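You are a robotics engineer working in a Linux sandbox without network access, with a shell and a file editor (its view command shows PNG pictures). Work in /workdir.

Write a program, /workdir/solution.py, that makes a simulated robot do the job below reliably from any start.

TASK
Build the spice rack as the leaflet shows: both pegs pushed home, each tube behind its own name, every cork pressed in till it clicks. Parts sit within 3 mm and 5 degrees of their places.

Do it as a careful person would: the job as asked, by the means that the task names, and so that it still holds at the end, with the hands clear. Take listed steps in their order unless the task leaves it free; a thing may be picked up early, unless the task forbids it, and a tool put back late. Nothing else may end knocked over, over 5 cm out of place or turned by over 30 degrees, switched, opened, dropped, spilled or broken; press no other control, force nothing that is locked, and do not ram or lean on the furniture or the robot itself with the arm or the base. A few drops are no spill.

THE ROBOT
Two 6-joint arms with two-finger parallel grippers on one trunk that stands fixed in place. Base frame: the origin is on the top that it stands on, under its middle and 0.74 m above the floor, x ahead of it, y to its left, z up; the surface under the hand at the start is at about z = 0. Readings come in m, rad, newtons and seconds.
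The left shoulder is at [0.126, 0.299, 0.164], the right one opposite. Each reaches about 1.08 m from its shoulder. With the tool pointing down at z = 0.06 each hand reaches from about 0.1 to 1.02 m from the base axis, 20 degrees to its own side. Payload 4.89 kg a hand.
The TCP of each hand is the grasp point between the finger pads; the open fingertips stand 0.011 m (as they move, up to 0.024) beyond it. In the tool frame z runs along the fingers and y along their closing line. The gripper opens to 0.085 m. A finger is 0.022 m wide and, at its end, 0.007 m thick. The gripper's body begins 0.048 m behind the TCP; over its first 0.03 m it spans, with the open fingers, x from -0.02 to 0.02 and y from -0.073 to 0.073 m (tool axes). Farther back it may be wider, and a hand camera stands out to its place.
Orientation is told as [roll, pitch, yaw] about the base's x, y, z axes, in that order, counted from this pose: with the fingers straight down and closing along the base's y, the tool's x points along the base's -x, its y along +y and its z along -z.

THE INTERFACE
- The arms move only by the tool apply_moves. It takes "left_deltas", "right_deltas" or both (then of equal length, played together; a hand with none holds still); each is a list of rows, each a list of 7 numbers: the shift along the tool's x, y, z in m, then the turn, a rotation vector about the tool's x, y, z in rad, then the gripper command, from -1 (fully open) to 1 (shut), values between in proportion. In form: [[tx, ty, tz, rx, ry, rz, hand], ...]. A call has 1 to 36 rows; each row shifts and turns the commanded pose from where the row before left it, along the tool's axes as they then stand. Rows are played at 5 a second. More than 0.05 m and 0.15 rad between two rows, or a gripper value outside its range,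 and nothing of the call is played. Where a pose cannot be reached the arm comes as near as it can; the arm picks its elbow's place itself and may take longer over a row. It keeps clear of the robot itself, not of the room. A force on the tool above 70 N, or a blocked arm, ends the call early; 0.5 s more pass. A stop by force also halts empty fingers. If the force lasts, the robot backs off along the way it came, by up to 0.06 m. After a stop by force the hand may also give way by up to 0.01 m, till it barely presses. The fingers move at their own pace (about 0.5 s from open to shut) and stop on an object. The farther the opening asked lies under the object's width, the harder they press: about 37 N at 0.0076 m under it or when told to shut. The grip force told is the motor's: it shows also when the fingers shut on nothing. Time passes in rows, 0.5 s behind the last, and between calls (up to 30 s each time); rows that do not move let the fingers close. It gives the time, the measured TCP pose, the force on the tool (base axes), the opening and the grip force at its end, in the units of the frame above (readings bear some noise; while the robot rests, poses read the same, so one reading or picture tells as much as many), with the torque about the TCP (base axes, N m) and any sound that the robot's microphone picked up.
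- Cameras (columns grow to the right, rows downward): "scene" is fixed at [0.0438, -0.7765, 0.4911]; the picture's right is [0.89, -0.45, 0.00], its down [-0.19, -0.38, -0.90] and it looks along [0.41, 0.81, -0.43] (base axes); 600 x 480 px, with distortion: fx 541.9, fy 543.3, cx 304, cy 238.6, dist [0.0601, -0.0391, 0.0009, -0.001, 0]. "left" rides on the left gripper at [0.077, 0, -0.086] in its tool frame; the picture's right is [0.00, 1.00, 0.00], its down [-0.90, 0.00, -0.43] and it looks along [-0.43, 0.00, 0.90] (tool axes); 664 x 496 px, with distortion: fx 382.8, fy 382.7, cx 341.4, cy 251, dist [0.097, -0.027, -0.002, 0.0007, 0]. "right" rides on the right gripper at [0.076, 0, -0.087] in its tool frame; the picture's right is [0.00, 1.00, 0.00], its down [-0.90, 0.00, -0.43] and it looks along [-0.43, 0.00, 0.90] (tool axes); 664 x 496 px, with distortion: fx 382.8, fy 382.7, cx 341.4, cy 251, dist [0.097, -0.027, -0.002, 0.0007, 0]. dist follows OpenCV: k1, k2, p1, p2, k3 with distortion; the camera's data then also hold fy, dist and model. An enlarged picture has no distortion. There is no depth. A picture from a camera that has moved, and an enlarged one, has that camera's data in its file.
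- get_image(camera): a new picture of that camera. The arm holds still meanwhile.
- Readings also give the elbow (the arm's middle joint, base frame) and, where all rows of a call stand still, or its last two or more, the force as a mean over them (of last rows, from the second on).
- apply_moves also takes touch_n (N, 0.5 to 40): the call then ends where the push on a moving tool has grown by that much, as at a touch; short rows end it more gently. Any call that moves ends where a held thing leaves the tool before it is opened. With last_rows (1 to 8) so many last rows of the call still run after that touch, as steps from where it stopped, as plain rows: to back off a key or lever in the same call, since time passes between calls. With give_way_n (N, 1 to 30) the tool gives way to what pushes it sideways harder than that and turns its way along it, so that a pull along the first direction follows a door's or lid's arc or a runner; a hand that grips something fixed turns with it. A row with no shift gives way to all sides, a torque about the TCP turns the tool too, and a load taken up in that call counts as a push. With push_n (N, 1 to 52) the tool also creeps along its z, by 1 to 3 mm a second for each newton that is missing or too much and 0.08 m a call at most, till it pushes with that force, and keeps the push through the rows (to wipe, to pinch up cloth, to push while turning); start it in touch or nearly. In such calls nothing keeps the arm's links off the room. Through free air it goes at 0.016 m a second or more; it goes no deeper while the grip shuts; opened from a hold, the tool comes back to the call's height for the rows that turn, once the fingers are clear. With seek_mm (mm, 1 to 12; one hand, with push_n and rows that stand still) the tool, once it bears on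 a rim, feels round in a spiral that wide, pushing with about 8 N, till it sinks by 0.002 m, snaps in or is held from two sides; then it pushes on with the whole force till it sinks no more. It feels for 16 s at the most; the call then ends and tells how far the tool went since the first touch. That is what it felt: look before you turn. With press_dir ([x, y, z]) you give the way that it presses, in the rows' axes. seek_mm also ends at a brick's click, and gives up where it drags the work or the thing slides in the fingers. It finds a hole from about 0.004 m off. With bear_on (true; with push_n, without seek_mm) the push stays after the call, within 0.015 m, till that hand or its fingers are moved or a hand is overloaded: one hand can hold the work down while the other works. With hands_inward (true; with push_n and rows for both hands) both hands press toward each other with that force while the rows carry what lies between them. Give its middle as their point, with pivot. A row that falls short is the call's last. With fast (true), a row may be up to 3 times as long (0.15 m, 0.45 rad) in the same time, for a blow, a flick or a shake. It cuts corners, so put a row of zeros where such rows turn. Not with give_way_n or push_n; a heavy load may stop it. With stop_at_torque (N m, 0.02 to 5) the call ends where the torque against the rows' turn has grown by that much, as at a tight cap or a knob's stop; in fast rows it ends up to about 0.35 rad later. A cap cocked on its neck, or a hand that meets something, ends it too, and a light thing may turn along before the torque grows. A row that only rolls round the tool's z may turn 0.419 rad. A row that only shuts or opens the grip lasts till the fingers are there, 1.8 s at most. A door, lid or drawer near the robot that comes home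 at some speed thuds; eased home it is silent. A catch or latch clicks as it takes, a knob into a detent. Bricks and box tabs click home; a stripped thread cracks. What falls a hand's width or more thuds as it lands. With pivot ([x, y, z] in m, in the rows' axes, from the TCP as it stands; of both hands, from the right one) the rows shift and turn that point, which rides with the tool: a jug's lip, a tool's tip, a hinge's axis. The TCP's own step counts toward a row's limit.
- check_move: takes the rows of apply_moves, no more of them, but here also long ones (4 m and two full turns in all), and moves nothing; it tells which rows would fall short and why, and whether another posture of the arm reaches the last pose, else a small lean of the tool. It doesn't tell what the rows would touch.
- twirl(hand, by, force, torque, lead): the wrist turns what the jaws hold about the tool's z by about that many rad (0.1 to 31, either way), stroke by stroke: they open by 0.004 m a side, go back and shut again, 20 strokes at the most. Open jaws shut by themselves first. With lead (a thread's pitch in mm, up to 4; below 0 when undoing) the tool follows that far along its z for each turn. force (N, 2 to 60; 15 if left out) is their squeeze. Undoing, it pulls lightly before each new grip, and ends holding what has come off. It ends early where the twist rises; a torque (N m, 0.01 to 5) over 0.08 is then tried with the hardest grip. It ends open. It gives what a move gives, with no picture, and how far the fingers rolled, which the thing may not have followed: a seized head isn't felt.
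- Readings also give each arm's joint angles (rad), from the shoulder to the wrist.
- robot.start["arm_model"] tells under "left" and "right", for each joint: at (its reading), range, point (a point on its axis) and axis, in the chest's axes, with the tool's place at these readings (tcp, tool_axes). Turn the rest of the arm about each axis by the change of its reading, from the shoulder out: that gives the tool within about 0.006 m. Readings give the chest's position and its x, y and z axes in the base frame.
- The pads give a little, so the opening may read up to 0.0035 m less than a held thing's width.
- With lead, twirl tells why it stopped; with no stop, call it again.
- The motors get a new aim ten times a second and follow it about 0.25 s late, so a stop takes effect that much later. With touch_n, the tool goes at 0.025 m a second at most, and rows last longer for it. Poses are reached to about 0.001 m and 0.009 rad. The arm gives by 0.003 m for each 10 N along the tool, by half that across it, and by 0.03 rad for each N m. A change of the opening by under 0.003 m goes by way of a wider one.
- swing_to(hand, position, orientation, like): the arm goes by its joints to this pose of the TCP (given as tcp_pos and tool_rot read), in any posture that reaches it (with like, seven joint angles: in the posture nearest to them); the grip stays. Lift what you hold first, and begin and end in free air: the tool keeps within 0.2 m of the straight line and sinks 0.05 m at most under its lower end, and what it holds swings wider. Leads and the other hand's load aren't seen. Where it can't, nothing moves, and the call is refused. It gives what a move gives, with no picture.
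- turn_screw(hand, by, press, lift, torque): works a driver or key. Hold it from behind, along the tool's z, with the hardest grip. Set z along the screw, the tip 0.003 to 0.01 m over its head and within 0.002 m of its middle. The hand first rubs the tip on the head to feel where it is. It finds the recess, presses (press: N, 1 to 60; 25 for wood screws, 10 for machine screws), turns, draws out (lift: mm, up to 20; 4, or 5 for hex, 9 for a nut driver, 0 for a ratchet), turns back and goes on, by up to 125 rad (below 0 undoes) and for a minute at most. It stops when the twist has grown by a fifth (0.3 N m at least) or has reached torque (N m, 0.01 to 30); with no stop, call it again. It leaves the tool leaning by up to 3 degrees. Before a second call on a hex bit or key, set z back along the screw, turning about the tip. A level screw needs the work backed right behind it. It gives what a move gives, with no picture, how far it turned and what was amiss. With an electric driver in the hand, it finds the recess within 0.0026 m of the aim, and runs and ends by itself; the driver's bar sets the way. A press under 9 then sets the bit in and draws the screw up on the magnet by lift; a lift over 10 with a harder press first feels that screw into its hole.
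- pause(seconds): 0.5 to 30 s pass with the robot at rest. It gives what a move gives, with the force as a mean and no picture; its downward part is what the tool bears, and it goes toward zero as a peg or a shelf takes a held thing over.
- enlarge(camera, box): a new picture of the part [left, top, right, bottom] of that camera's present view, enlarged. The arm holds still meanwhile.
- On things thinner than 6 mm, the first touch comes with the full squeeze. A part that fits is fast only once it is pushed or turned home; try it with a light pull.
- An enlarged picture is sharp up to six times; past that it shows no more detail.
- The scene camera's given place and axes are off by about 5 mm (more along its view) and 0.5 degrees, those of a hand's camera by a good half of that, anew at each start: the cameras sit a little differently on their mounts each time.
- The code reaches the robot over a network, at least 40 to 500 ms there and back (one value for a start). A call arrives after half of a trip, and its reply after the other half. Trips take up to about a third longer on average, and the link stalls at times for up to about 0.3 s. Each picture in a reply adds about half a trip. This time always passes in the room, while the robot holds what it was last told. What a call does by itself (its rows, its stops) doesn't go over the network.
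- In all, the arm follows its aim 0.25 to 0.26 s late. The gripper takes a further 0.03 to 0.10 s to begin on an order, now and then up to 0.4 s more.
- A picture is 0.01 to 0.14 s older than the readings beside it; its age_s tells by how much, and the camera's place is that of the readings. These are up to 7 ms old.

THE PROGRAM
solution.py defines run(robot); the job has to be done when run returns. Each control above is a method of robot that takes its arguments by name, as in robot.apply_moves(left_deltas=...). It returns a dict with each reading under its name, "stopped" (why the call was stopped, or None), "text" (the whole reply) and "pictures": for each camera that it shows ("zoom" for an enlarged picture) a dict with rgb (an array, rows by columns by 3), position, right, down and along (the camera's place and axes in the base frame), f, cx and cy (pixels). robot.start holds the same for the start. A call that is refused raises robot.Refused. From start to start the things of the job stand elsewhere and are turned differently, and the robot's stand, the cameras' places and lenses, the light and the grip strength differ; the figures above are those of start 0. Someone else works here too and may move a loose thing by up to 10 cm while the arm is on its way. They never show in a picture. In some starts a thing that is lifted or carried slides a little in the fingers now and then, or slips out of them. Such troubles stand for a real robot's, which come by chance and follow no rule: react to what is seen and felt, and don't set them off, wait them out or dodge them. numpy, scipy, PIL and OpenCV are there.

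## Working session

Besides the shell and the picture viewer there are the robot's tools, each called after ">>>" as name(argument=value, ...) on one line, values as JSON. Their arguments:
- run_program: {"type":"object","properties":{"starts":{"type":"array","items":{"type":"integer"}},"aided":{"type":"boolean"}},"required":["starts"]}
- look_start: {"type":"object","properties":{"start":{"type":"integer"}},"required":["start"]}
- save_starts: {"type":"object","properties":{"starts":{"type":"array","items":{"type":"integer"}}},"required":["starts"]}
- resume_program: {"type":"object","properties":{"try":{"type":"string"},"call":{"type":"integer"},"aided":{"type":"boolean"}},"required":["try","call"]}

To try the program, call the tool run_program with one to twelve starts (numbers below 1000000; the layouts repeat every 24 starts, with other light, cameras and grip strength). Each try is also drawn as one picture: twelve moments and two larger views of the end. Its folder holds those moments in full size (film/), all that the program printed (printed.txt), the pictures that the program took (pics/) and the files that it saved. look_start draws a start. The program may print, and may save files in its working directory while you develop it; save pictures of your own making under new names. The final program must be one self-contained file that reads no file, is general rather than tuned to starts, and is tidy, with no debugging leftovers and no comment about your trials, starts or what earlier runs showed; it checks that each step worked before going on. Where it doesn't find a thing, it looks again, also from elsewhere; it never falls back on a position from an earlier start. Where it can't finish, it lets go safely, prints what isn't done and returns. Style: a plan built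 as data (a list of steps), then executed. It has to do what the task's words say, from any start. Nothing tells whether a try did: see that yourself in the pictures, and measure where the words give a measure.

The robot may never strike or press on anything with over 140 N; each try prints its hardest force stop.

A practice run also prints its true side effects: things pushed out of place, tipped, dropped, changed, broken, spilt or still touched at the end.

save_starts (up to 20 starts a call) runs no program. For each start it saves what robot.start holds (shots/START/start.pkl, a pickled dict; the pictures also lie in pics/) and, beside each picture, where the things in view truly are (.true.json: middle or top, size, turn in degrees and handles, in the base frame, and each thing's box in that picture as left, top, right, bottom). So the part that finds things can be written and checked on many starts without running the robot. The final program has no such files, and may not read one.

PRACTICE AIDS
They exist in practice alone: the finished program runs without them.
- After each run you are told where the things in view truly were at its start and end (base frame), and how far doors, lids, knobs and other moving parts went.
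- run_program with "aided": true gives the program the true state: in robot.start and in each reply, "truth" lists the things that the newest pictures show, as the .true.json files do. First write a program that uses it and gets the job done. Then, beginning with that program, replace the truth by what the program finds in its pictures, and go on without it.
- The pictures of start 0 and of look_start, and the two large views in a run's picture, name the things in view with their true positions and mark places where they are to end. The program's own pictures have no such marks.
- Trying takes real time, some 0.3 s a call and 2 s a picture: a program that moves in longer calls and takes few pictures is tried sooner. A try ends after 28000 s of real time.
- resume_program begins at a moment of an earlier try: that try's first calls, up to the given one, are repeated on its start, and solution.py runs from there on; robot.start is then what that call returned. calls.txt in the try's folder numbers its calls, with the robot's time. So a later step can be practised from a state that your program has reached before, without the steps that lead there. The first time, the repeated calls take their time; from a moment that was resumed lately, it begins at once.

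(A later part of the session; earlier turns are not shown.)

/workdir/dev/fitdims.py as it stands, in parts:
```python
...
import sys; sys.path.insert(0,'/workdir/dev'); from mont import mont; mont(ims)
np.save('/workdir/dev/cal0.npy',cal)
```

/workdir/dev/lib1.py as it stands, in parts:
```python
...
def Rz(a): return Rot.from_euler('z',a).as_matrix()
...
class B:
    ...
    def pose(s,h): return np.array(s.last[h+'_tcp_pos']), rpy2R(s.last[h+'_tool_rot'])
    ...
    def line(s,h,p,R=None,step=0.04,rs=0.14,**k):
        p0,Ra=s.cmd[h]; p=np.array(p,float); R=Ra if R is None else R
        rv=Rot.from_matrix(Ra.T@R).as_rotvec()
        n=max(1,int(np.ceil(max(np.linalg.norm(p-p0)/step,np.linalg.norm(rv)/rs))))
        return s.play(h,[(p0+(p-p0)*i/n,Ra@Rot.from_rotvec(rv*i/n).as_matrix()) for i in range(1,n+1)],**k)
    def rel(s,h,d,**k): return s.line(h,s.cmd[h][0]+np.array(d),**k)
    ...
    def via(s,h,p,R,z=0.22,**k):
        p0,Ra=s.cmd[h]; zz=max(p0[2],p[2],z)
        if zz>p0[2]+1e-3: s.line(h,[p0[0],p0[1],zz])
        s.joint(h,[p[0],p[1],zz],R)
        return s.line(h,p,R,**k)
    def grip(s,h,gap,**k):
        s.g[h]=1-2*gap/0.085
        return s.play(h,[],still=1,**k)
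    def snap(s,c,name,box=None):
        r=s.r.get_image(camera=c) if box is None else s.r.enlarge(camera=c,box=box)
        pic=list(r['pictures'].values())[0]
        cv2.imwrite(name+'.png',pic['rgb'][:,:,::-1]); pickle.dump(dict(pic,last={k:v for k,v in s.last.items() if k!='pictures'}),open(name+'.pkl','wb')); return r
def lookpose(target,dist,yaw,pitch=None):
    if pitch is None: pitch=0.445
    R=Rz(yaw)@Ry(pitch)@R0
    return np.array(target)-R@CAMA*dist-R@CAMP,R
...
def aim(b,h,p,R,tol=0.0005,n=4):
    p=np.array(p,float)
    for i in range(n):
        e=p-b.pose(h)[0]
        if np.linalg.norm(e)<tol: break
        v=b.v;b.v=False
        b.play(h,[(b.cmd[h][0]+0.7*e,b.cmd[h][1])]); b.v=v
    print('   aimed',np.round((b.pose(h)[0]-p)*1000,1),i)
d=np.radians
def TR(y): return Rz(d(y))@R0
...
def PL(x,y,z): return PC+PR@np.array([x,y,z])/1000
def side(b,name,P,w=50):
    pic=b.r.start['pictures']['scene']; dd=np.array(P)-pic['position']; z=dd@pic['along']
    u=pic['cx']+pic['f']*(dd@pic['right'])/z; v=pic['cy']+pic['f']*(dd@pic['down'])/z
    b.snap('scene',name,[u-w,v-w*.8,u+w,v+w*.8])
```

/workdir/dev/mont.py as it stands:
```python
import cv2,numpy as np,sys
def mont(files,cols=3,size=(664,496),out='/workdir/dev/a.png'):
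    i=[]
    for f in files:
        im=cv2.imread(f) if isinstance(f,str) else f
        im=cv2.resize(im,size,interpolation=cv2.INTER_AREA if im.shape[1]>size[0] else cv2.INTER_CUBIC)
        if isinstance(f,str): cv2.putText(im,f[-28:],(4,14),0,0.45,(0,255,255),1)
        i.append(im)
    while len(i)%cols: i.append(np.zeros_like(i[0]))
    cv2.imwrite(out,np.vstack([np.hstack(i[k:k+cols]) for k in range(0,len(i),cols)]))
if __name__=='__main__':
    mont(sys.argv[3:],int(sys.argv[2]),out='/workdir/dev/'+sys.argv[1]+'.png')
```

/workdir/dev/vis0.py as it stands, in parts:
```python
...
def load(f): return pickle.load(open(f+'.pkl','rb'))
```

View /workdir/start0/pics/000_scene.png

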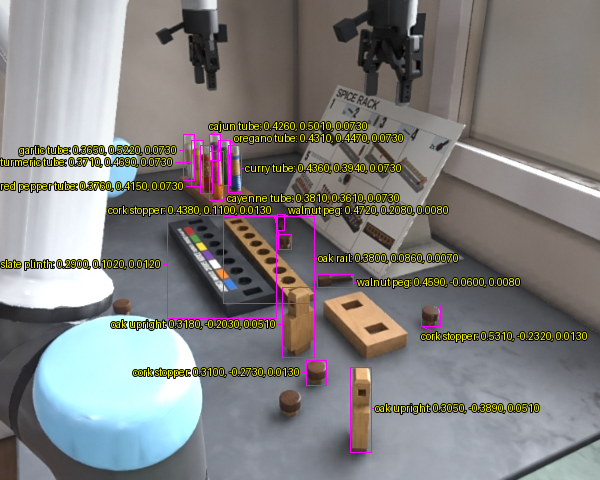

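```bash
cd /workdir; cat runs/010_start0/calls.txt | cut -c1-150 | sed -n 60,150p; tail -45 runs/010_start0/printed.txt | cut -c1-260; ls runs/010_start0
```

```text
60 90.6 s apply_moves
61 92.0 s apply_moves
62 93.3 s apply_moves
63 94.4 s apply_moves
64 97.6 s apply_moves
65 99.5 s apply_moves
66 100.5 s apply_moves
67 101.5 s apply_moves
68 102.6 s apply_moves
69 103.7 s apply_moves
70 104.7 s apply_moves
71 105.7 s apply_moves
72 106.8 s apply_moves
73 107.9 s apply_moves
74 108.9 s apply_moves
75 110.6 s apply_moves
76 112.9 s apply_moves
77 113.2 s get_image
78 114.8 s apply_moves
79 115.9 s apply_moves
80 116.9 s apply_moves
81 117.9 s apply_moves
82 118.3 s enlarge
83 124.0 s apply_moves
84 125.8 s apply_moves
85 127.5 s apply_moves
86 128.9 s apply_moves
87 129.3 s enlarge
88 130.7 s apply_moves
89 131.7 s apply_moves
90 134.5 s apply_moves
91 136.4 s apply_moves
92 137.4 s apply_moves
93 138.4 s apply_moves
94 139.4 s apply_moves
95 140.5 s apply_moves
96 141.5 s apply_moves
97 142.5 s apply_moves
98 143.5 s apply_moves
99 144.6 s apply_moves
100 145.7 s apply_moves
101 147.1 s apply_moves
102 149.3 s apply_moves
103 149.6 s get_image
104 151.0 s apply_moves
105 153.0 s apply_moves
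106 154.5 s apply_moves
107 155.6 s apply_moves
108 156.6 s apply_moves
109 157.6 s apply_moves
110 158.6 s apply_moves
111 159.0 s get_image
112 159.5 s enlarge
113 161.3 s apply_moves
114 162.9 s apply_moves
115 164.6 s apply_moves
116 166.2 s apply_moves
117 168.0 s apply_moves
118 169.5 s apply_moves
119 171.1 s apply_moves
120 172.6 s apply_moves
121 174.2 s apply_moves
122 174.5 s enlarge
123 175.1 s get_image
right [ 0.3034 -0.0555  0.0893] err [ 0.2  0.1 -4.1] [-1. -3. -1.] F [0.8, -2.9, 9.2] M [-0.13, 0.01, 0.02] gap 0.0181 36.6 t 84.1 None []
right [ 0.3034 -0.0555  0.0923] err [-0.4 -0.6 -6.9] [ 4. -7. -1.] F [2.3, 0.7, 1.3] M [0.08, -0.14, 0.01] gap 0.0181 37.1 t 86.1 None []
right [ 0.3034 -0.0555  0.0923] err [ 0.  -0.5 -7.1] [ 3. -2.  1.] F [-1.9, 0.5, 19.6] M [-0.06, 0.1, 0.01] gap 0.0181 36.8 t 88.9 None []
right [ 0.3034 -0.056   0.0852] err [-0.1 -0.1 -0.1] [-1. -0. -0.] F [0.0, 0.5, -0.8] M [0.05, -0.01, 0.03] gap 0.0401 0.0 t 90.6 None []
right [ 0.3034 -0.056   0.1852] err [-3.1 -0.3 -5.7] [ 0. -2. -2.] F [0.1, -0.7, -0.4] M [0.01, 0.01, 0.0] gap 0.0401 0.0 t 92.0 None []
right [ 0.3034 -0.056   0.1852] err [-3.  -0.2 -6. ] [-1. -0. -2.] F [0.0, -0.1, -0.3] M [0.03, 0.01, 0.02] gap 0.0648 0.2 t 93.3 None []
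right [ 0.3034 -0.056   0.22  ] err [-2.3  1.1 -6.5] [-1. -0. -2.] F [-0.7, -0.2, 0.0] M [0.0, -0.01, 0.02] gap 0.0648 0.0 t 94.4 None []
right [0.3805 0.0858 0.22  ] err [ 0.7  0.4 -7.5] [-2.  2. -7.] F [0.4, 0.4, 0.6] M [0.0, -0.01, -0.02] gap 0.0648 0.0 t 97.6 None []
right [0.3805 0.0858 0.0535] err [-1.2 -0.9 -6.9] [ 0.  0. -3.] F [-0.3, 0.5, 0.0] M [0.05, 0.0, 0.03] gap 0.0648 0.0 t 99.5 None []
   aimed [-0.5  0.   0.8] 3
right [0.3805 0.0858 0.0235] err [-0.7  0.  -5.7] [ 0.  0. -3.] F [-1.9, -0.8, 6.2] M [0.12, 0.05, 0.01] gap 0.0653 0.6 t 104.7 None []
   aimed [ 0.5 -0.8 -0.3] 3
right [0.3811 0.0857 0.0296] err [-0.4 -0.6 -6.3] [ 0.  0. -3.] F [0.4, -0.6, 1.1] M [0.08, -0.03, 0.02] gap 0.044 37.0 t 110.6 None []
right [0.3811 0.0857 0.1596] err [-1.  -1.  -4.9] [ 0.  0. -3.] F [-0.2, 1.0, -1.3] M [0.01, -0.04, -0.02] gap 0.044 37.1 t 112.9 None []
right [0.3008 0.1017 0.1532] err [ 0.5  1.  -6.5] [-2. -4. -7.] F [0.5, 0.1, -1.4] M [0.0, 0.01, 0.04] gap 0.044 36.9 t 114.8 None []
right [0.3008 0.1017 0.1382] err [ 1.5  0.2 -7.1] [-3. -2. -7.] F [-0.8, 0.2, -0.6] M [-0.03, 0.0, -0.04] gap 0.044 36.4 t 115.9 None []
   aimed [ 0.1  0.2 -0.3] 2
right [0.3    0.102  0.1026] err [ 0.5  0.4 -3. ] [ 2. -2. -5.] F [0.3, -0.3, 1.3] M [0.04, 0.03, 0.07] gap 0.044 36.3 t 124.0 stopped in row 22 (right hand): the force on the tool changed by as much as was asked; the commanded pose now lies on the row's line,
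depth 76.39999999999999
right [0.3005 0.1024 0.0996] err [ 0.  -0.5 -0.4] [0. 0. 0.] F [0.0, -5.6, 19.1] M [-0.08, 0.17, 0.04] gap 0.044 36.5 t 125.8 None []
depth 76.0
right [0.3005 0.1019 0.0992] err [0. 0. 0.] [-4. -0. -0.] F [0.6, -0.3, 0.1] M [-0.01, -0.01, 0.01] gap 0.06 0.0 t 127.5 None []
right [0.3005 0.1019 0.1992] err [-0.8  0.  -5.8] [-2. -0. -0.] F [0.1, 0.5, -0.9] M [0.02, 0.0, 0.04] gap 0.06 0.1 t 128.9 None []
right [0.3005 0.1019 0.1992] err [-0.7 -0.2 -5.9] [-4. -0. -0.] F [-0.5, 0.0, 0.0] M [0.03, 0.02, 0.0] gap 0.035 0.0 t 130.7 None []
right [0.3005 0.1019 0.22  ] err [-0.3  1.5 -7.2] [-2. -0. -0.] F [-0.2, 0.2, -0.9] M [0.03, 0.0, -0.03] gap 0.035 0.1 t 131.7 None []
right [ 0.4368 -0.0536  0.22  ] err [-0.2  0.3 -7.3] [-2.  9.  5.] F [-0.6, -0.2, -1.0] M [0.0, 0.0, 0.0] gap 0.035 0.2 t 134.5 None []
right [ 0.4368 -0.0536  0.056 ] err [ 0.6 -1.  -8.7] [-3.  8.  2.] F [-0.9, 0.1, -0.2] M [0.01, -0.01, -0.01] gap 0.035 0.0 t 136.4 None []
   aimed [-0.  -0.   0.4] 3
right [ 0.4368 -0.0536  0.026 ] err [ 0.4  0.9 -3.2] [-2.  4.  1.] F [-3.8, 0.5, 16.5] M [-0.11, 0.03, -0.01] gap 0.0359 2.4 t 141.5 None []
   aimed [-0.3 -0.3 -0.8] 3
right [ 0.4373 -0.0544  0.0345] err [-0.8  0.5 -9.4] [-3.  4.  2.] F [0.1, -0.2, -0.1] M [-0.03, -0.02, -0.02] gap 0.0162 36.6 t 147.1 None []
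right [ 0.4373 -0.0544  0.1645] err [-0.   0.6 -9.4] [-3.  4.  2.] F [0.1, 0.0, -0.3] M [-0.01, -0.02, -0.02] gap 0.0162 36.8 t 149.3 None []
right [ 0.4373 -0.0544  0.22  ] err [ 0.7  2.3 -8.8] [-5.  5.  2.] F [-1.6, 0.1, -0.1] M [0.01, 0.0, -0.01] gap 0.0162 36.2 t 151.0 None []
right [ 0.2326 -0.0575  0.22  ] err [-2.1  0.5 -9.2] [-3.  7.  6.] F [0.4, 0.0, -0.2] M [0.02, 0.02, -0.01] gap 0.0162 36.8 t 153.0 None []
right [ 0.2326 -0.0575  0.1117] err [ 1.1 -0.2 -5.7] [-5. -4.  3.] F [-2.4, -1.4, 6.8] M [-0.05, -0.27, -0.08] gap 0.0162 35.9 t 154.5 None []
   aimed [-0.2 -0.5 -0.1] 3
right [ 0.2365 -0.0575  0.1193] err [-0.1  0.1 -7.6] [-3.  7.  6.] F [0.1, 0.1, -0.4] M [-0.02, 0.04, 0.02] gap 0.0162 36.4 t 161.3 None []
right [ 0.2405 -0.0574  0.1193] err [-0.6 -0.3 -6.8] [-3.  7.  6.] F [-0.6, -0.4, 0.6] M [0.03, -0.01, 0.0] gap 0.0162 37.1 t 162.9 None []
right [ 0.2445 -0.0573  0.1193] err [-0.7  0.6 -6.9] [-3.  7.  6.] F [-1.2, 0.0, 1.2] M [0.02, 0.02, 0.0] gap 0.0162 36.3 t 164.6 None []
right [ 0.2485 -0.0573  0.1193] err [-1.   0.2 -6.5] [-3.  7.  6.] F [-2.3, 0.0, 1.0] M [0.01, 0.02, 0.02] gap 0.0162 37.0 t 166.2 None []
right [ 0.2525 -0.0572  0.1193] err [-1.6  0.1 -7.1] [-3. 11.  6.] F [-5.7, 0.0, 1.9] M [0.02, 0.07, 0.03] gap 0.0162 36.8 t 168.0 None []
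right [ 0.2565 -0.0571  0.1193] err [-4.   0.5 -5.9] [-4. 14.  6.] F [-2.5, -0.6, 1.0] M [-0.05, 0.02, 0.0] gap 0.0162 37.0 t 169.5 stopped in row 3 (right hand): the force on the tool changed by as much as was asked; the commanded pose now lies on the row's l
right [ 0.2565 -0.0565  0.1134] err [-2.8 -0.3  0.2] [ 1.  3. -0.] F [-2.8, 0.1, 0.8] M [-0.02, 0.07, 0.02] gap 0.0162 36.8 t 171.1 stopped in row 3 (right hand): the force on the tool changed by as much as was asked; the commanded pose now lies on the row's l
right [ 0.2577 -0.0567  0.1136] err [-3.   0.1  0.8] [-2.  6.  1.] F [-1.8, -0.1, 1.1] M [-0.02, 0.03, -0.01] gap 0.0162 36.9 t 172.6 stopped in row 3 (right hand): the force on the tool changed by as much as was asked; the commanded pose now lies on the row's
right [ 0.2587 -0.0565  0.1144] err [-2.5 -0.1  0.4] [-0.  7. -0.] F [-3.5, -0.2, 1.2] M [0.06, 0.07, 0.03] gap 0.0162 36.6 t 174.2 stopped in row 4 (right hand): the force on the tool changed by as much as was asked; the commanded pose now lies on the row's l
calls.txt
film
film.png
peg.pkl
peg.png
peg2.pkl
peg2.png
peg3.pkl
peg3.png
pics
printed.txt
rail.pkl
rail.png
s0a.pkl
s0a.png
s0b.pkl
s0b.png
s1a.pkl
s1a.png
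s1b.pkl
s1b.png
s2a.pkl
s2a.png
s2b.pkl
s2b.png
s3a.pkl
s3a.png
s3b.pkl
s3b.png
solution.py
up0.pkl
up0.png
up0b.pkl
up0b.png
up1.pkl
up1.png
up1b.pkl
up1b.png
```

```bash
cd /workdir; python3 dev/mont.py a 3 runs/010_start0/peg.png runs/010_start0/peg2.png runs/010_start0/s3a.png runs/005_start17/tubesT*.png runs/005_start17/tubesS*.png; ls runs/005_start17 runs/008_start0 runs/007_start0 | tr '\n' ' '
```

```text
runs/005_start17: calls.txt cork.pkl cork.png cork_z.pkl cork_z.png film film.png pegS.pkl pegS.png pegS_z.pkl pegS_z.png pegT.pkl pegT.png pegT_z.pkl pegT_z.png pics plinth.pkl plinth.png plinthE.pkl plinthE.png plinthE_z.pkl plinthE_z.png plinthS.pkl plinthS.png plinthS_z.pkl plinthS_z.png printed.txt rail.pkl rail.png railE.pkl railE.png railE_z.pkl railE_z.png solution.py tubesS.pkl tubesS.png tubesS_z.pkl tubesS_z.png tubesT.pkl tubesT.png tubesT_z.pkl tubesT_z.png upA.pkl upA.png upA_z.pkl upA_z.png upB.pkl upB.png upB_z.pkl upB_z.png upT.pkl upT.png upT_z.pkl upT_z.png  runs/007_start0: block.pkl block.png block_z.pkl block_z.png both.pkl both.png calls.txt cork.pkl cork.png corkT.pkl corkT.png corkT_z.pkl corkT_z.png cork_z.pkl cork_z.png film film.png pegS.pkl pegS.png pegS_z.pkl pegS_z.png pegT.pkl pegT.png pegT_z.pkl pegT_z.png pics plinthE.pkl plinthE.png plinthE_z.pkl plinthE_z.png plinthM.pkl plinthM.png plinthM_z.pkl plinthM_z.png plinthS.pkl plinthS.png plinthS_z.pkl plinthS_z.png printed.txt railE.pkl railE.png railE_z.pkl railE_z.png railS.pkl railS.png railS_z.pkl railS_z.png solution.py upA.pkl upA.png upA_z.pkl upA_z.png upB.pkl upB.png upB_z.pkl upB_z.png upT.pkl upT.png upT_z.pkl upT_z.png  runs/008_start0: calls.txt film film.png g_0b.pkl g_0b.png g_30.pkl g_30.png g_30b.pkl g_30b.png g_open.pkl g_open.png own_0.pkl own_0.png own_30.pkl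 own_30.png own_open.pkl own_open.png pics printed.txt solution.py 
```

View /workdir/dev/a.png

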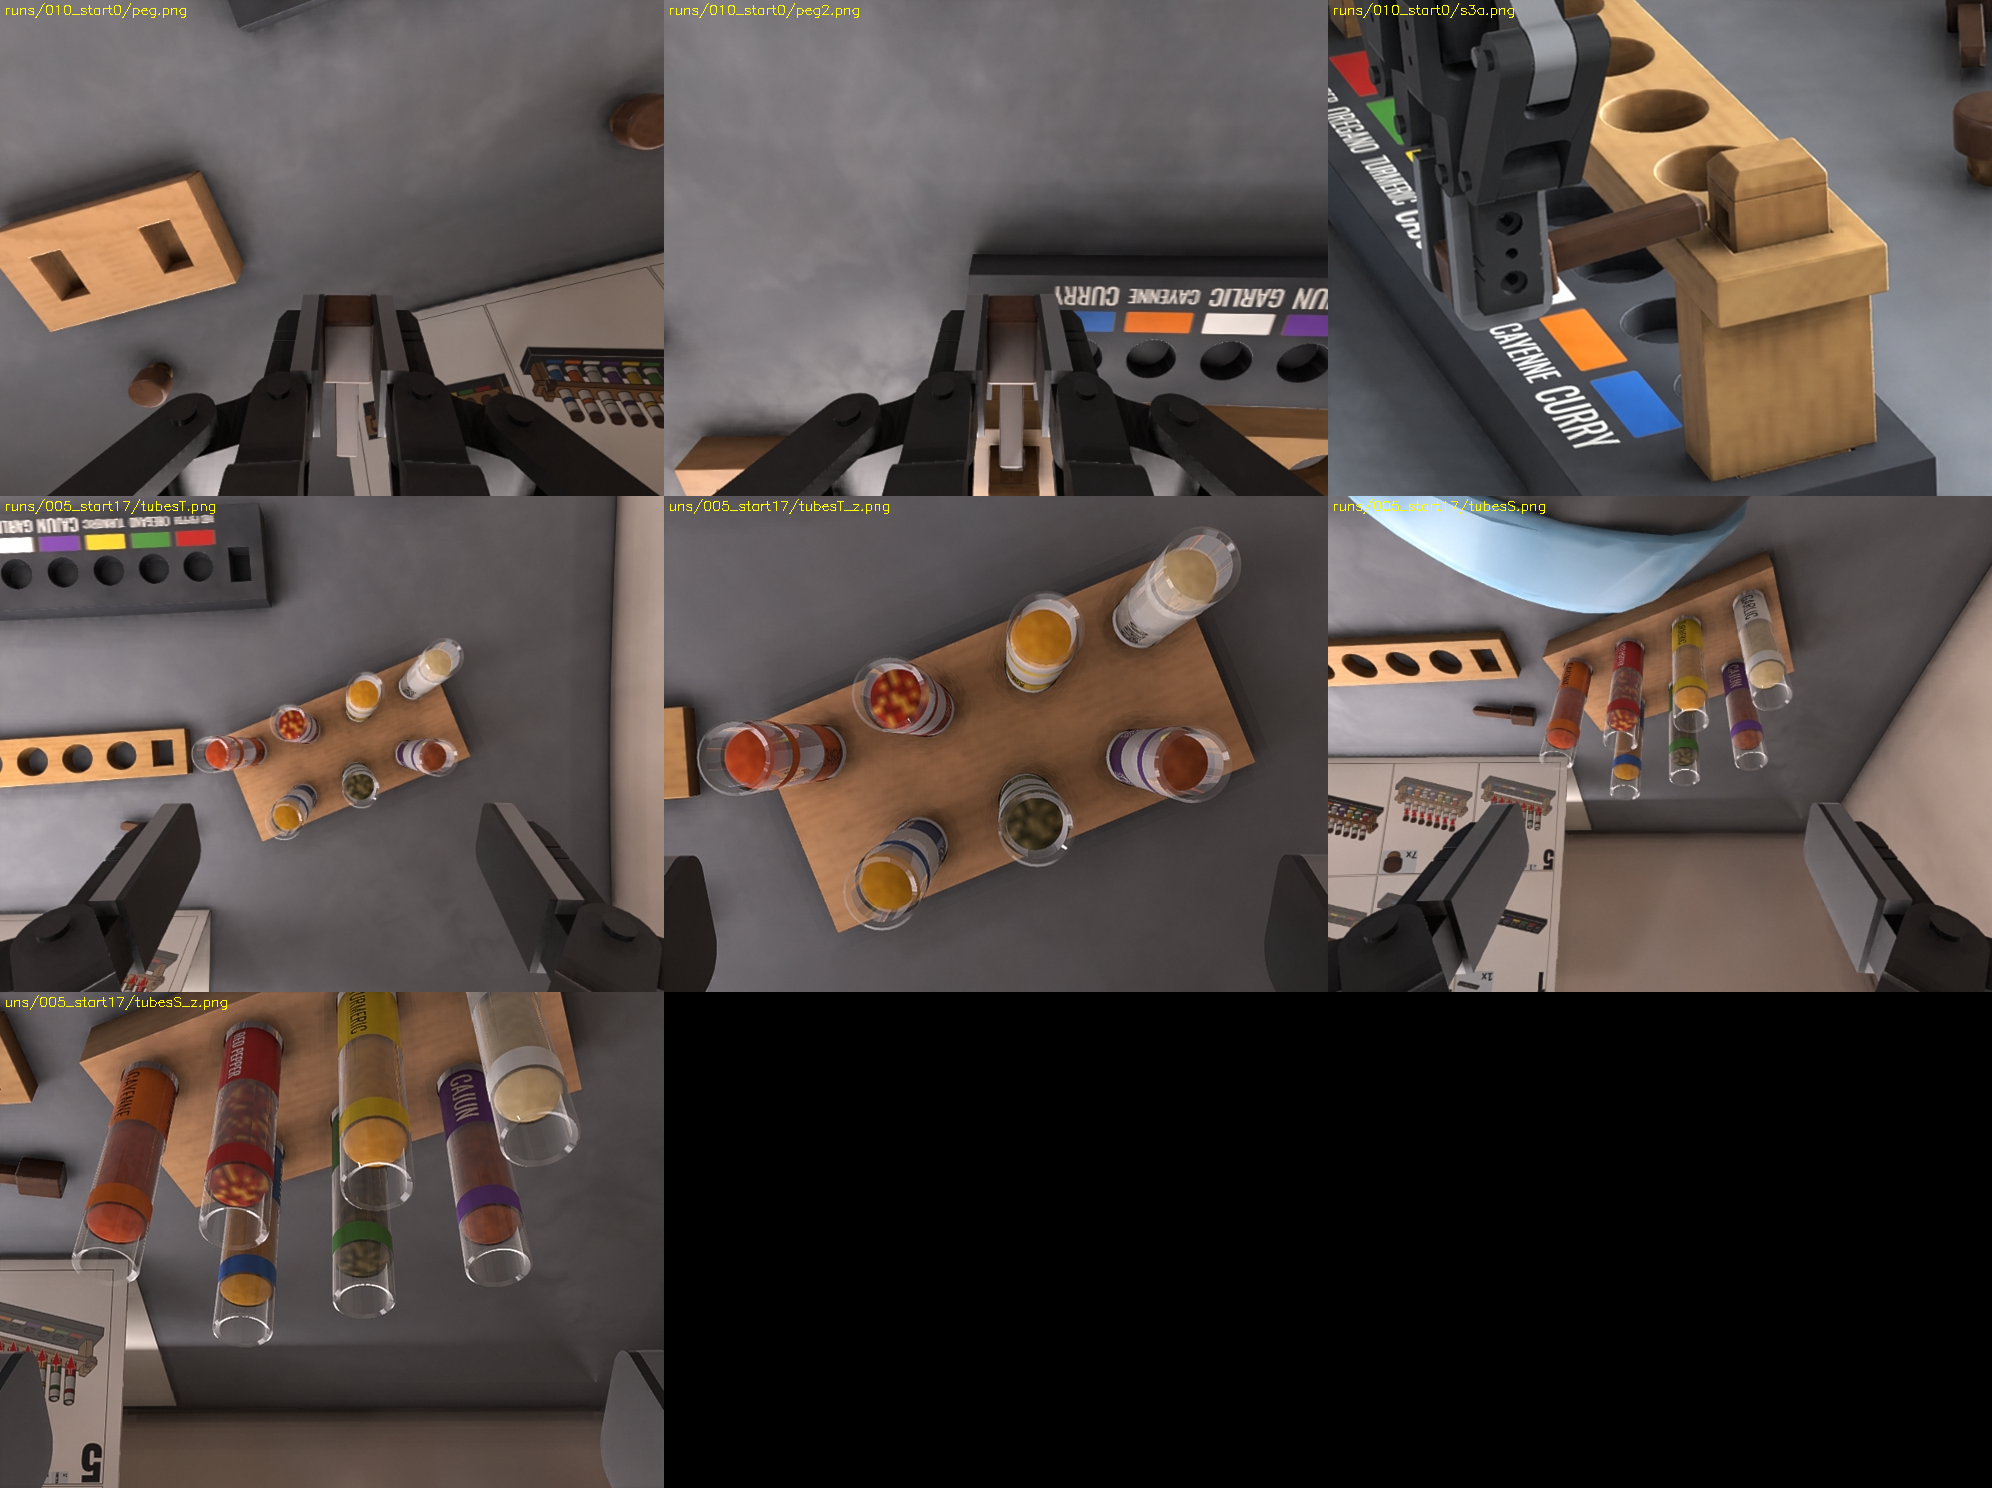

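```bash
cd /workdir; cat > dev/lib2.py <<'EOF'
from scipy.ndimage import gaussian_filter1d
def pose4(p,R=None):
    T=np.eye(4); T[:3,3]=p
    if R is not None: T[:3,:3]=R
    return T
def nudge(T,x):
    return pose4(T[:3,3]+x[:3],Rot.from_rotvec(x[3:]).as_matrix()@T[:3,:3])
class View:
    def __init__(s,pic,cal):
        s.pic=pic; s.cal=cal; s.rgb=pic['rgb'].astype(np.float32)
        A=np.array([pic['right'],pic['down'],pic['along']]).T
        s.C=np.array(pic['position'])+A@cal[:3]; s.R=A@Rot.from_rotvec(cal[3:6]).as_matrix()
    def project(s,P):
        pic=s.pic; d=(P-s.C)@s.R; x=d[:,0]/d[:,2]; y=d[:,1]/d[:,2]
        if 'dist' in pic:
            k1,k2,p1,p2,k3=pic['dist'];r2=x*x+y*y
            f=1+k1*r2+k2*r2*r2+k3*r2**3
            x,y=x*f+2*p1*x*y+p2*(r2+2*x*x),y*f+p1*(r2+2*y*y)+2*p2*x*y
        return np.c_[pic['f']*x+pic['cx'],pic.get('fy',pic['f'])*y+pic['cy']]
def seg(a,b,A,B,n=12):
    t=np.linspace(.12,.88,n)[:,None];a=np.array(a,float);b=np.array(b,float)
    return np.c_[(a+(b-a)*t)/1000,np.tile((b-a)/np.linalg.norm(b-a),(n,1)),np.tile(A,(n,1)),np.tile(B,(n,1))]
Z=[0,0,1]
def rect(cx,cy,hx,hy,z,n=8,side=False,A=Z):
    c=[(cx-hx,cy-hy,z),(cx+hx,cy-hy,z),(cx+hx,cy+hy,z),(cx-hx,cy+hy,z)];N=[(0,-1,0),(1,0,0),(0,1,0),(-1,0,0)]
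    return np.vstack([seg(c[i],c[(i+1)%4],A,N[i] if side else A,n) for i in range(4)])
def ring(cx,cy,r,z,n=24,A=Z,side=False):
    a=np.arange(n)*2*np.pi/n;o=np.c_[np.cos(a),np.sin(a),0*a]
    return np.c_[(o*r+[cx,cy,z])/1000,-np.sin(a),np.cos(a),0*a,np.tile(A,(n,1)),o if side else np.tile(A,(n,1))]
def verts(hx,hy,z0,z1): return np.vstack([seg((a*hx,b*hy,z0),(a*hx,b*hy,z1),(a,0,0),(0,b,0)) for a in(1,-1) for b in (1,-1)])
SW=[0,2,1,3,5,4,6,8,7,9,11,10]
PLINTH=np.vstack([rect(0,0,180,42.5,24,40,True)]+[rect(i*40,-14.5,17.2,6.5,24) for i in range(-3,4)]+[ring(i*40,10.5,13.25,24) for i in range(-3,4)])
TENON=np.vstack([verts(9,12,80,97),rect(0,0,9,12,97,12,True),rect(0,0,6.35,9.25,101,12,True)]+[rect(0,84.5,4.5,4.5,s*12,8,A=[0,0,s])[:,SW] for s in (1,-1)])
PEG=np.vstack([verts(8,8,-32,-8),verts(4,4,-4,29),rect(0,0,8,8,-32,8,True,[0,0,-1]),rect(0,0,8,8,-8,8,True),rect(0,0,4,4,29,6,True)])[:,SW]
def fit(E,T,views,sig,ranges=(3,2,1.2,.8),draw=None):
    x=np.zeros(6); sig=np.array(sig)/1000
    def world(x):
        U=nudge(T,x); R=U[:3,:3].T
        return E[:,:3]@R+U[:3,3],E[:,3:6]@R,E[:,6:9]@R,E[:,9:]@R
    for rng in ranges:
        P,Tn,A,B=world(x); M=[]
        for v in views:
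            V=v.C-P; uv=v.project(P); t=v.project(P+Tn*1e-4)-uv; t/=np.linalg.norm(t,axis=1)[:,None]; nn=t[:,::-1]*[1,-1]
            sc=v.pic['f']/np.linalg.norm(V,axis=1).mean()/1000
            ok=np.where((((A*V).sum(1)>0)|((B*V).sum(1)>0))&(uv>8).all(1)&(uv<[655,487]).all(1))[0]
            R=max(2,rng*sc); s=np.arange(-R-2,R+2.01,.25)
            g=(uv[ok,None,None]+nn[ok,None,None]*s[None,:,None,None]+t[ok,None,None]*np.array([-2,-1,0,1,2])[None,None,:,None]).astype(np.float32).reshape(len(ok),-1,2)
            pr=cv2.remap(v.rgb,g,None,cv2.INTER_LINEAR).reshape(len(ok),len(s),5,3).mean(2)
            gr=np.linalg.norm(gaussian_filter1d(pr,3,axis=1,order=1),axis=2)*4
            pk=np.zeros_like(gr,bool); pk[:,1:-1]=(gr[:,1:-1]>gr[:,2:])&(gr[:,1:-1]>=gr[:,:-2])
            j=np.argmax(np.sqrt(gr)*pk*np.exp(-.5*(s/R*1.3)**2),1); st=gr[np.arange(len(j)),j]; k=st>2
            M.append((v,ok[k],(uv[ok]+nn[ok]*s[j][:,None])[k],nn[ok][k],sc,np.minimum(st[k]/15,1)))
        def res(x):
            P=world(x)[0]; return np.concatenate([((v.project(P[i])-q)*nn).sum(1)/sc for v,i,q,nn,sc,w in M])
        w0=np.concatenate([m[5] for m in M])
        for it in range(5):
            r=res(x); J=np.array([(res(x+e*1e-5)-r)/1e-5 for e in np.eye(6)]).T
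            w=w0/(1+(r/(rng*.3))**2)/0.5**2
            x=x-np.linalg.solve(J.T@(J*w[:,None])+np.diag(sig**-2.),J.T@(w*r)+x/sig**2)
    print('   fit',np.round(x*1000,2),'n',len(r),'med',np.round(np.median(abs(r)),2))
    if draw:
        for k,(v,i,*_) in enumerate(M):
            im=v.pic['rgb'][:,:,::-1].copy()
            for u in v.project(world(x)[0][i]): cv2.circle(im,(int(u[0]*16),int(u[1]*16)),10,(0,255,0),-1,cv2.LINE_AA,4)
            cv2.imwrite(f'{draw}_{k}.png',im)
    return nudge(T,x)
class B2(B):
    def sync(s,h): s.cmd[h]=s.pose(h)
    def view(s,h,name,cal,box=None):
        return View(list(s.snap(h,name,box)['pictures'].values())[0],cal)
    def T(s,h): return pose4(s.pose(h)[0],s.pose(h)[1])
EOF
python3 -c "
import numpy as np; print(np.load('dev/cal0.npy'))"
cat > /tmp/run.py <<'EOF'
CAL=np.array(CALV)
def run(robot):
    b=B2(robot); h='right'
    b.grip(h,0.085)
    vs=[]
    for k,(yaw,pit) in enumerate(((0,.445),(0,0),(90,.445))):
        p,R=lookpose(PL(158,10.5,100),0.2,d(yaw),pit); b.sync(h); b.via(h,p,R,still=2); vs.append(b.view(h,f't{k}',CAL))
    U=fit(TENON,pose4(PL(158,10.5,10),PR),vs,[3,3,.5,5,5,20],draw='tf')
    print(U[:3,3])
    a=d(-106.5); G=pose4([.4589,-.0601,.008],Rz(a)); ax=G[:3,1]
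    b.grip(h,0.035)
    R=TR(-106.5+90); p=G[:3,3]-ax*.023+[0,0,.018]
    b.sync(h); b.via(h,p+[0,0,0.03],R,still=1)
    G=fit(PEG,G,[b.view(h,'p0',CAL)],[3,3,.1,.1,.1,50],draw='pf'); ax=G[:3,1]
    R=G[:3,:3]@TR(90); p=G[:3,3]-ax*.022+[0,0,.018]
    b.sync(h); b.line(h,p+[0,0,.008],R); aim(b,h,p+[0,0,.008],R); b.line(h,b.cmd[h][0]-[0,0,.008]); aim(b,h,p,R)
    b.grip(h,0); H=np.linalg.inv(b.T(h))@G
    b.rel(h,[0,0,0.13],still=3)
    v=b.view(h,'p1',CAL,[241,270,441,490]); G=fit(PEG,b.T(h)@H,[v],[1,1,1,20,20,20],ranges=(1,.8,.6),draw='ph'); 
    H2=np.linalg.inv(b.T(h))@G; print(np.round(H,4),np.round(H2,4))
    goal=U@pose4([0,-.012-.032-.004,.0845])@np.linalg.inv(H)
    p,R=goal[:3,3],goal[:3,:3]
    b.sync(h); b.via(h,p+[0,0,.012],R); b.sync(h); b.line(h,p+[0,0,.003],R); aim(b,h,p+[0,0,.003],R); b.rel(h,[0,0,-.003]); aim(b,h,p,R,tol=.0003); b.snap(h,'peg2'); side(b,'s3a',PL(158,-10,100))
    ax=U[:3,1]
    for k in range(14):
        b.rel(h,ax*.003,step=0.003,still=3)
        print('     along',np.round((b.pose(h)[0]-p)@U[:3,:3]*1000,1))
        if abs(np.array(b.last[h+'_ft_force'])@ax)>5: break
    side(b,'s3b',PL(158,-10,100)); b.snap(h,'peg3')
EOF
python3 - <<'EOF'
import numpy as np
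c=list(map(float,np.load('/workdir/dev/cal0.npy')[:6]))
open('/workdir/solution.py','w').write(open('/workdir/dev/lib1.py').read()+open('/workdir/dev/lib2.py').read()+open('/tmp/run.py').read().replace('CALV',str(c)))
EOF
```

```text
[-0.00197166 -0.00061711  0.00325217  0.00123816 -0.00103471  0.001174
 -0.00182129]
```

>>> resume_program(try="010_start0", call=88)

```text
start 0: the program crashed; ended at 186 s after 43 calls; force stops 0; side effects: rack peg1 is still touched; picture: runs/011_start0/film.png
truly, at the start (base frame, m): slate plinth middle [0.29, 0.102, 0.012], turned -89.0 degrees; oak upright middle [0.318, -0.203, 0.051], turned 105.0 degrees; walnut peg middle [0.472, 0.208, 0.008], turned 157.0 degrees; oak upright middle [0.305, -0.389, 0.051], turned -29.0 degrees; walnut peg middle [0.459, -0.06, 0.008], turned -107.0 degrees; oak rail middle [0.38, 0.086, 0.007], turned -91.0 degrees; red pepper tube middle [0.376, 0.415, 0.073], turned -84.0 degrees; oregano tube middle [0.431, 0.447, 0.073], turned -84.0 degrees; turmeric tube middle [0.371, 0.469, 0.073], turned -84.0 degrees; cajun tube middle [0.426, 0.501, 0.073], turned -84.0 degrees; garlic tube middle [0.365, 0.522, 0.073], turned -84.0 degrees; cayenne tube middle [0.381, 0.361, 0.073], turned -84.0 degrees; curry tube middle [0.436, 0.394, 0.073], turned -84.0 degrees; cork stopper middle [0.438, 0.11, 0.013], turned 73.0 degrees; cork stopper middle [0.531, -0.232, 0.013], turned 41.0 degrees; cork stopper middle [0.31, -0.273, 0.013], turned -142.0 degrees
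truly, at the end (base frame, m): slate plinth middle [0.29, 0.102, 0.012], turned -89.0 degrees; oak upright middle [0.298, 0.26, 0.061], turned 91.0 degrees; walnut peg middle [0.472, 0.208, 0.008], turned 157.0 degrees; oak upright middle [0.303, -0.056, 0.061], turned -89.0 degrees; walnut peg middle [0.255, -0.056, 0.094], turned -89.0 degrees; oak rail middle [0.301, 0.103, 0.083], turned -89.0 degrees; red pepper tube middle [0.376, 0.415, 0.073], turned -84.0 degrees; oregano tube middle [0.431, 0.447, 0.073], turned -84.0 degrees; turmeric tube middle [0.371, 0.469, 0.073], turned -84.0 degrees; cajun tube middle [0.426, 0.501, 0.073], turned -84.0 degrees; garlic tube middle [0.365, 0.522, 0.073], turned -84.0 degrees; cayenne tube middle [0.381, 0.361, 0.073], turned -84.0 degrees; curry tube middle [0.436, 0.394, 0.073], turned -84.0 degrees; cork stopper middle [0.438, 0.11, 0.013], turned 73.0 degrees; cork stopper middle [0.531, -0.232, 0.013], turned 41.0 degrees; cork stopper middle [0.31, -0.273, 0.013], turned -142.0 degrees
 [0.  0.1 0.2] 2
right [ 0.438  -0.0551  0.0253] err [ 0.1 -0.2  0.9] [-0. -0.  1.] F [0.7, -0.1, -0.4] M [-0.01, -0.03, -0.02] gap 0.0352 0.0 t 162.1 None []
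   aimed [ 0.9  0.2 -0.2] 3
right [ 0.4387 -0.0543  0.0243] err [ 0.7 -0.1  1.6] [-0. -0.  1.] F [0.1, 0.1, -0.3] M [0.0, -0.02, 0.0] gap 0.0161 36.8 t 167.4 None []
right [ 0.4387 -0.0543  0.1543] err [-1.3  1.6  2. ] [-0. -0.  1.] F [0.5, -0.2, -0.4] M [0.0, 0.04, 0.0] gap 0.0161 36.8 t 169.7 None []
   fit [ 0.79  0.19 -1.2  -9.35  6.47  6.78] n 94 med 0.24
[[ 1.40e-03 -1.00e+00 -0.00e+00 -2.13e-02]
 [-1.00e+00 -1.40e-03  0.00e+00 -5.00e-04]
 [-0.00e+00  0.00e+00 -1.00e+00  1.79e-02]
 [ 0.00e+00  0.00e+00  0.00e+00  1.00e+00]] [[-5.400e-03 -1.000e+00 -3.600e-03 -2.200e-02]
 [-9.999e-01  5.300e-03  1.080e-02 -1.000e-04]
 [-1.080e-02  3.700e-03 -9.999e-01  1.910e-02]
 [ 0.000e+00  0.000e+00  0.000e+00  1.000e+00]]
right [ 0.4374 -0.0527  0.22  ] err [ 0.6 -0.4  0.9] [0. 0. 0.] F [0.2, -0.8, 0.4] M [-0.01, 0.0, 0.03] gap 0.0161 36.6 t 171.4 None []
right [ 0.2342 -0.0568  0.22  ] err [0.8 0.8 1.7] [ 1. -0. -2.] F [0.3, -0.5, -0.3] M [0.03, 0.01, 0.03] gap 0.0161 36.8 t 173.4 None []
right [ 0.2342 -0.0568  0.1242] err [0.  0.3 1.9] [-3. -0. -2.] F [-0.1, 0.4, -0.3] M [0.0, 0.01, -0.02] gap 0.0161 36.8 t 174.8 None []
right [ 0.2342 -0.0568  0.1152] err [-0.5 -0.6 -0.1] [ 3. -3. -2.] F [-0.3, 0.3, 0.0] M [0.06, 0.04, 0.01] gap 0.0161 36.2 t 175.8 None []
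   aimed [-0.4 -0.7 -0.4] 3
right [ 0.233  -0.0557  0.1135] err [ 0.9 -1.6 -1.6] [ 3. -5. -2.] F [1.2, 0.0, 0.5] M [-0.01, -0.04, -0.01] gap 0.0161 37.0 t 181.1 None []
   aimed [ 0.3  0.3 -0.2] 3
Traceback (most recent call last):
  File "solution.py", line 208, in run
    b.sync(h); b.via(h,p+[0,0,.012],R); b.sync(h); b.line(h,p+[0,0,.003],R); aim(b,h,p+[0,0,.003],R); b.rel(h,[0,0,-.003]); aim(b,h,p,R,tol=.0003); b.snap(h,'peg2'); side(b,'s3a',PL(158,-10,100))
                                                                                                                                                                      ~~~~^^^^^^^^^^^^^^^^^^^^^^^^^
  File "solution.py", line 112, in side
    pic=b.r.start['pictures']['scene']; dd=np.array(P)-pic['position']; z=dd@pic['along']
        ~~~~~~~~~~~~~~~~~~~~~^^^^^^^^^
KeyError: 'scene'
```

```bash
cd /workdir; sed -i "s|pic=b.r.start\['pictures'\]\['scene'\]; dd|b.sc=pic=getattr(b,'sc',None) or b.r.get_image(camera='scene')['pictures']['scene']; dd|" dev/lib1.py
cat > dev/mk.py <<'EOF'
import numpy as np
c=list(map(float,np.load('/workdir/dev/cal0.npy')[:6]))
open('/workdir/solution.py','w').write(open('/workdir/dev/lib1.py').read()+open('/workdir/dev/lib2.py').read()+open('/tmp/run.py').read().replace('CALV',str(c)))
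EOF
python3 dev/mk.py
```

```text
(no output)
```

>>> resume_program(try="010_start0", call=88)

```text
start 0: the program ran to its end; ended at 212 s after 62 calls; force stops 0; side effects: rack peg1 is still touched; picture: runs/012_start0/film.png
truly, at the start (base frame, m): slate plinth middle [0.29, 0.102, 0.012], turned -89.0 degrees; oak upright middle [0.318, -0.203, 0.051], turned 105.0 degrees; walnut peg middle [0.472, 0.208, 0.008], turned 157.0 degrees; oak upright middle [0.305, -0.389, 0.051], turned -29.0 degrees; walnut peg middle [0.459, -0.06, 0.008], turned -107.0 degrees; oak rail middle [0.38, 0.086, 0.007], turned -91.0 degrees; red pepper tube middle [0.376, 0.415, 0.073], turned -84.0 degrees; oregano tube middle [0.431, 0.447, 0.073], turned -84.0 degrees; turmeric tube middle [0.371, 0.469, 0.073], turned -84.0 degrees; cajun tube middle [0.426, 0.501, 0.073], turned -84.0 degrees; garlic tube middle [0.365, 0.522, 0.073], turned -84.0 degrees; cayenne tube middle [0.381, 0.361, 0.073], turned -84.0 degrees; curry tube middle [0.436, 0.394, 0.073], turned -84.0 degrees; cork stopper middle [0.438, 0.11, 0.013], turned 73.0 degrees; cork stopper middle [0.531, -0.232, 0.013], turned 41.0 degrees; cork stopper middle [0.31, -0.273, 0.013], turned -142.0 degrees
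truly, at the end (base frame, m): slate plinth middle [0.29, 0.102, 0.012], turned -89.0 degrees; oak upright middle [0.3, 0.26, 0.061], turned 91.0 degrees; walnut peg middle [0.472, 0.208, 0.008], turned 157.0 degrees; oak upright middle [0.306, -0.056, 0.062], turned -89.0 degrees; walnut peg middle [0.294, -0.056, 0.096], turned -89.0 degrees; oak rail middle [0.304, 0.103, 0.084], turned -89.0 degrees; red pepper tube middle [0.376, 0.415, 0.073], turned -84.0 degrees; oregano tube middle [0.431, 0.447, 0.073], turned -84.0 degrees; turmeric tube middle [0.371, 0.469, 0.073], turned -84.0 degrees; cajun tube middle [0.426, 0.501, 0.073], turned -84.0 degrees; garlic tube middle [0.365, 0.522, 0.073], turned -84.0 degrees; cayenne tube middle [0.381, 0.361, 0.073], turned -84.0 degrees; curry tube middle [0.436, 0.394, 0.073], turned -84.0 degrees; cork stopper middle [0.438, 0.11, 0.013], turned 73.0 degrees; cork stopper middle [0.531, -0.232, 0.013], turned 41.0 degrees; cork stopper middle [0.31, -0.273, 0.013], turned -142.0 degrees
-0.0565  0.1129] err [0.8 0.1 0.3] [-3. -2.  1.] F [0.2, -0.1, 0.2] M [0.03, -0.05, 0.02] gap 0.0162 36.8 t 182.6 None []
   aimed [-0.5  1.2  0. ] 3
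right [ 0.235  -0.0564  0.1122] err [-0.   0.8  0.7] [-3. -1.  1.] F [1.6, 0.4, -0.2] M [0.0, -0.01, 0.02] gap 0.0162 36.9 t 189.8 None []
     along [-0.9  2.3  0. ]
right [ 0.238  -0.0564  0.1122] err [0.2 0.8 0.6] [-3. -1.  1.] F [0.1, -0.6, -0.7] M [0.03, 0.01, -0.03] gap 0.0162 36.9 t 191.4 None []
     along [-0.8  5.5 -0.1]
right [ 0.241  -0.0564  0.1122] err [-0.   0.7 -0. ] [-3. -4. -0.] F [-0.1, -0.4, 1.9] M [-0.02, -0.03, -0.02] gap 0.0162 36.5 t 193.1 None []
     along [-0.7  8.2 -0.7]
right [ 0.244  -0.0563  0.1123] err [-0.4  0.1  0.1] [-3. -1.  1.] F [0.3, -0.4, 0.1] M [-0.04, -0.03, -0.03] gap 0.0162 37.4 t 194.7 None []
     along [-0.2 10.8 -0.5]
right [ 0.247  -0.0563  0.1123] err [-0.  -0.5  0.1] [-3. -1.  1.] F [-0.3, 0.1, -0.7] M [0.01, 0.01, 0.01] gap 0.0162 37.0 t 196.3 None []
     along [ 0.5 14.2 -0.5]
right [ 0.25   -0.0562  0.1123] err [ 0.2  0.3 -0.1] [-3. -1.  1.] F [-0.4, 0.3, -0.3] M [0.02, -0.01, -0.01] gap 0.0162 36.4 t 198.1 None []
     along [-0.4 17.4 -0.7]
right [ 0.253  -0.0562  0.1123] err [0.1 0.1 0.2] [-3. -1.  1.] F [-0.3, 0.6, -1.0] M [-0.04, 0.02, 0.01] gap 0.0162 36.5 t 199.7 None []
     along [-0.1 20.3 -0.4]
right [ 0.256  -0.0562  0.1123] err [-0.2 -0.2  0.1] [-3. -1.  1.] F [-0.1, 0.1, -0.5] M [-0.01, -0.01, -0.03] gap 0.0162 36.9 t 201.4 None []
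     along [ 0.2 23.  -0.5]
right [ 0.259  -0.0561  0.1123] err [ 0.1 -0.1  0.2] [-3. -1.  1.] F [-0.3, 0.0, 0.2] M [0.0, -0.02, 0.0] gap 0.0162 36.4 t 203.0 None []
     along [ 0.1 26.3 -0.4]
right [ 0.262  -0.0561  0.1123] err [0.1 0.3 0.9] [-3. -1.  1.] F [0.2, -0.4, -0.3] M [0.03, 0.0, 0.03] gap 0.0162 37.0 t 204.6 None []
     along [-0.3 29.3  0.3]
right [ 0.265  -0.056   0.1123] err [0.7 0.2 1. ] [-3. -1.  1.] F [-0.7, -0.2, 0.1] M [0.01, 0.01, 0.04] gap 0.0162 37.1 t 206.3 None []
     along [-0.3 32.9  0.4]
right [ 0.268  -0.056   0.1123] err [-0.   0.3  1. ] [-3. -1.  1.] F [-0.2, -0.4, -0.6] M [0.01, -0.03, 0.0] gap 0.0162 36.9 t 207.9 None []
     along [-0.3 35.2  0.4]
right [ 0.271  -0.056   0.1123] err [-0.2  0.3  1.6] [-4.  3.  1.] F [-4.4, -1.1, 4.6] M [-0.06, 0.11, -0.03] gap 0.0162 36.7 t 209.5 None []
     along [-0.3 38.   1. ]
right [ 0.274  -0.0559  0.1123] err [-1.9 -0.1  2.2] [-1. 14.  3.] F [-7.2, 0.3, 5.4] M [-0.05, 0.4, 0.07] gap 0.0162 36.8 t 211.1 None []
     along [ 0.  39.3  1.6]
```

```bash
cd /workdir; r=runs/012_start0; grep -A1 fit $r/printed.txt | cut -c1-200; python3 dev/mont.py a 3 $r/tf_0.png $r/tf_1.png $r/pf_0.png $r/ph_0.png $r/s3a.png $r/s3b.png
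```

```text
   fit [ 0.04 -0.05 -0.04 -0.72 -1.45 -4.13] n 341 med 0.16
[ 0.3035912  -0.05634181  0.00995511]
--
   fit [ 0.71 -0.21 -0.02  0.    0.   10.08] n 94 med 0.23
right [ 0.4385 -0.0543  0.034 ] err [-0.2  0.6  0.1] [-0. -0. -0.] F [-0.6, 0.8, -0.1] M [-0.03, 0.0, -0.01] gap 0.0353 0.0 t 159.2 None []
--
   fit [-0.12 -0.08  0.05  2.28 22.93 -8.69] n 80 med 0.1
[[-1.00e-04 -1.00e+00 -2.00e-03 -2.26e-02]
```

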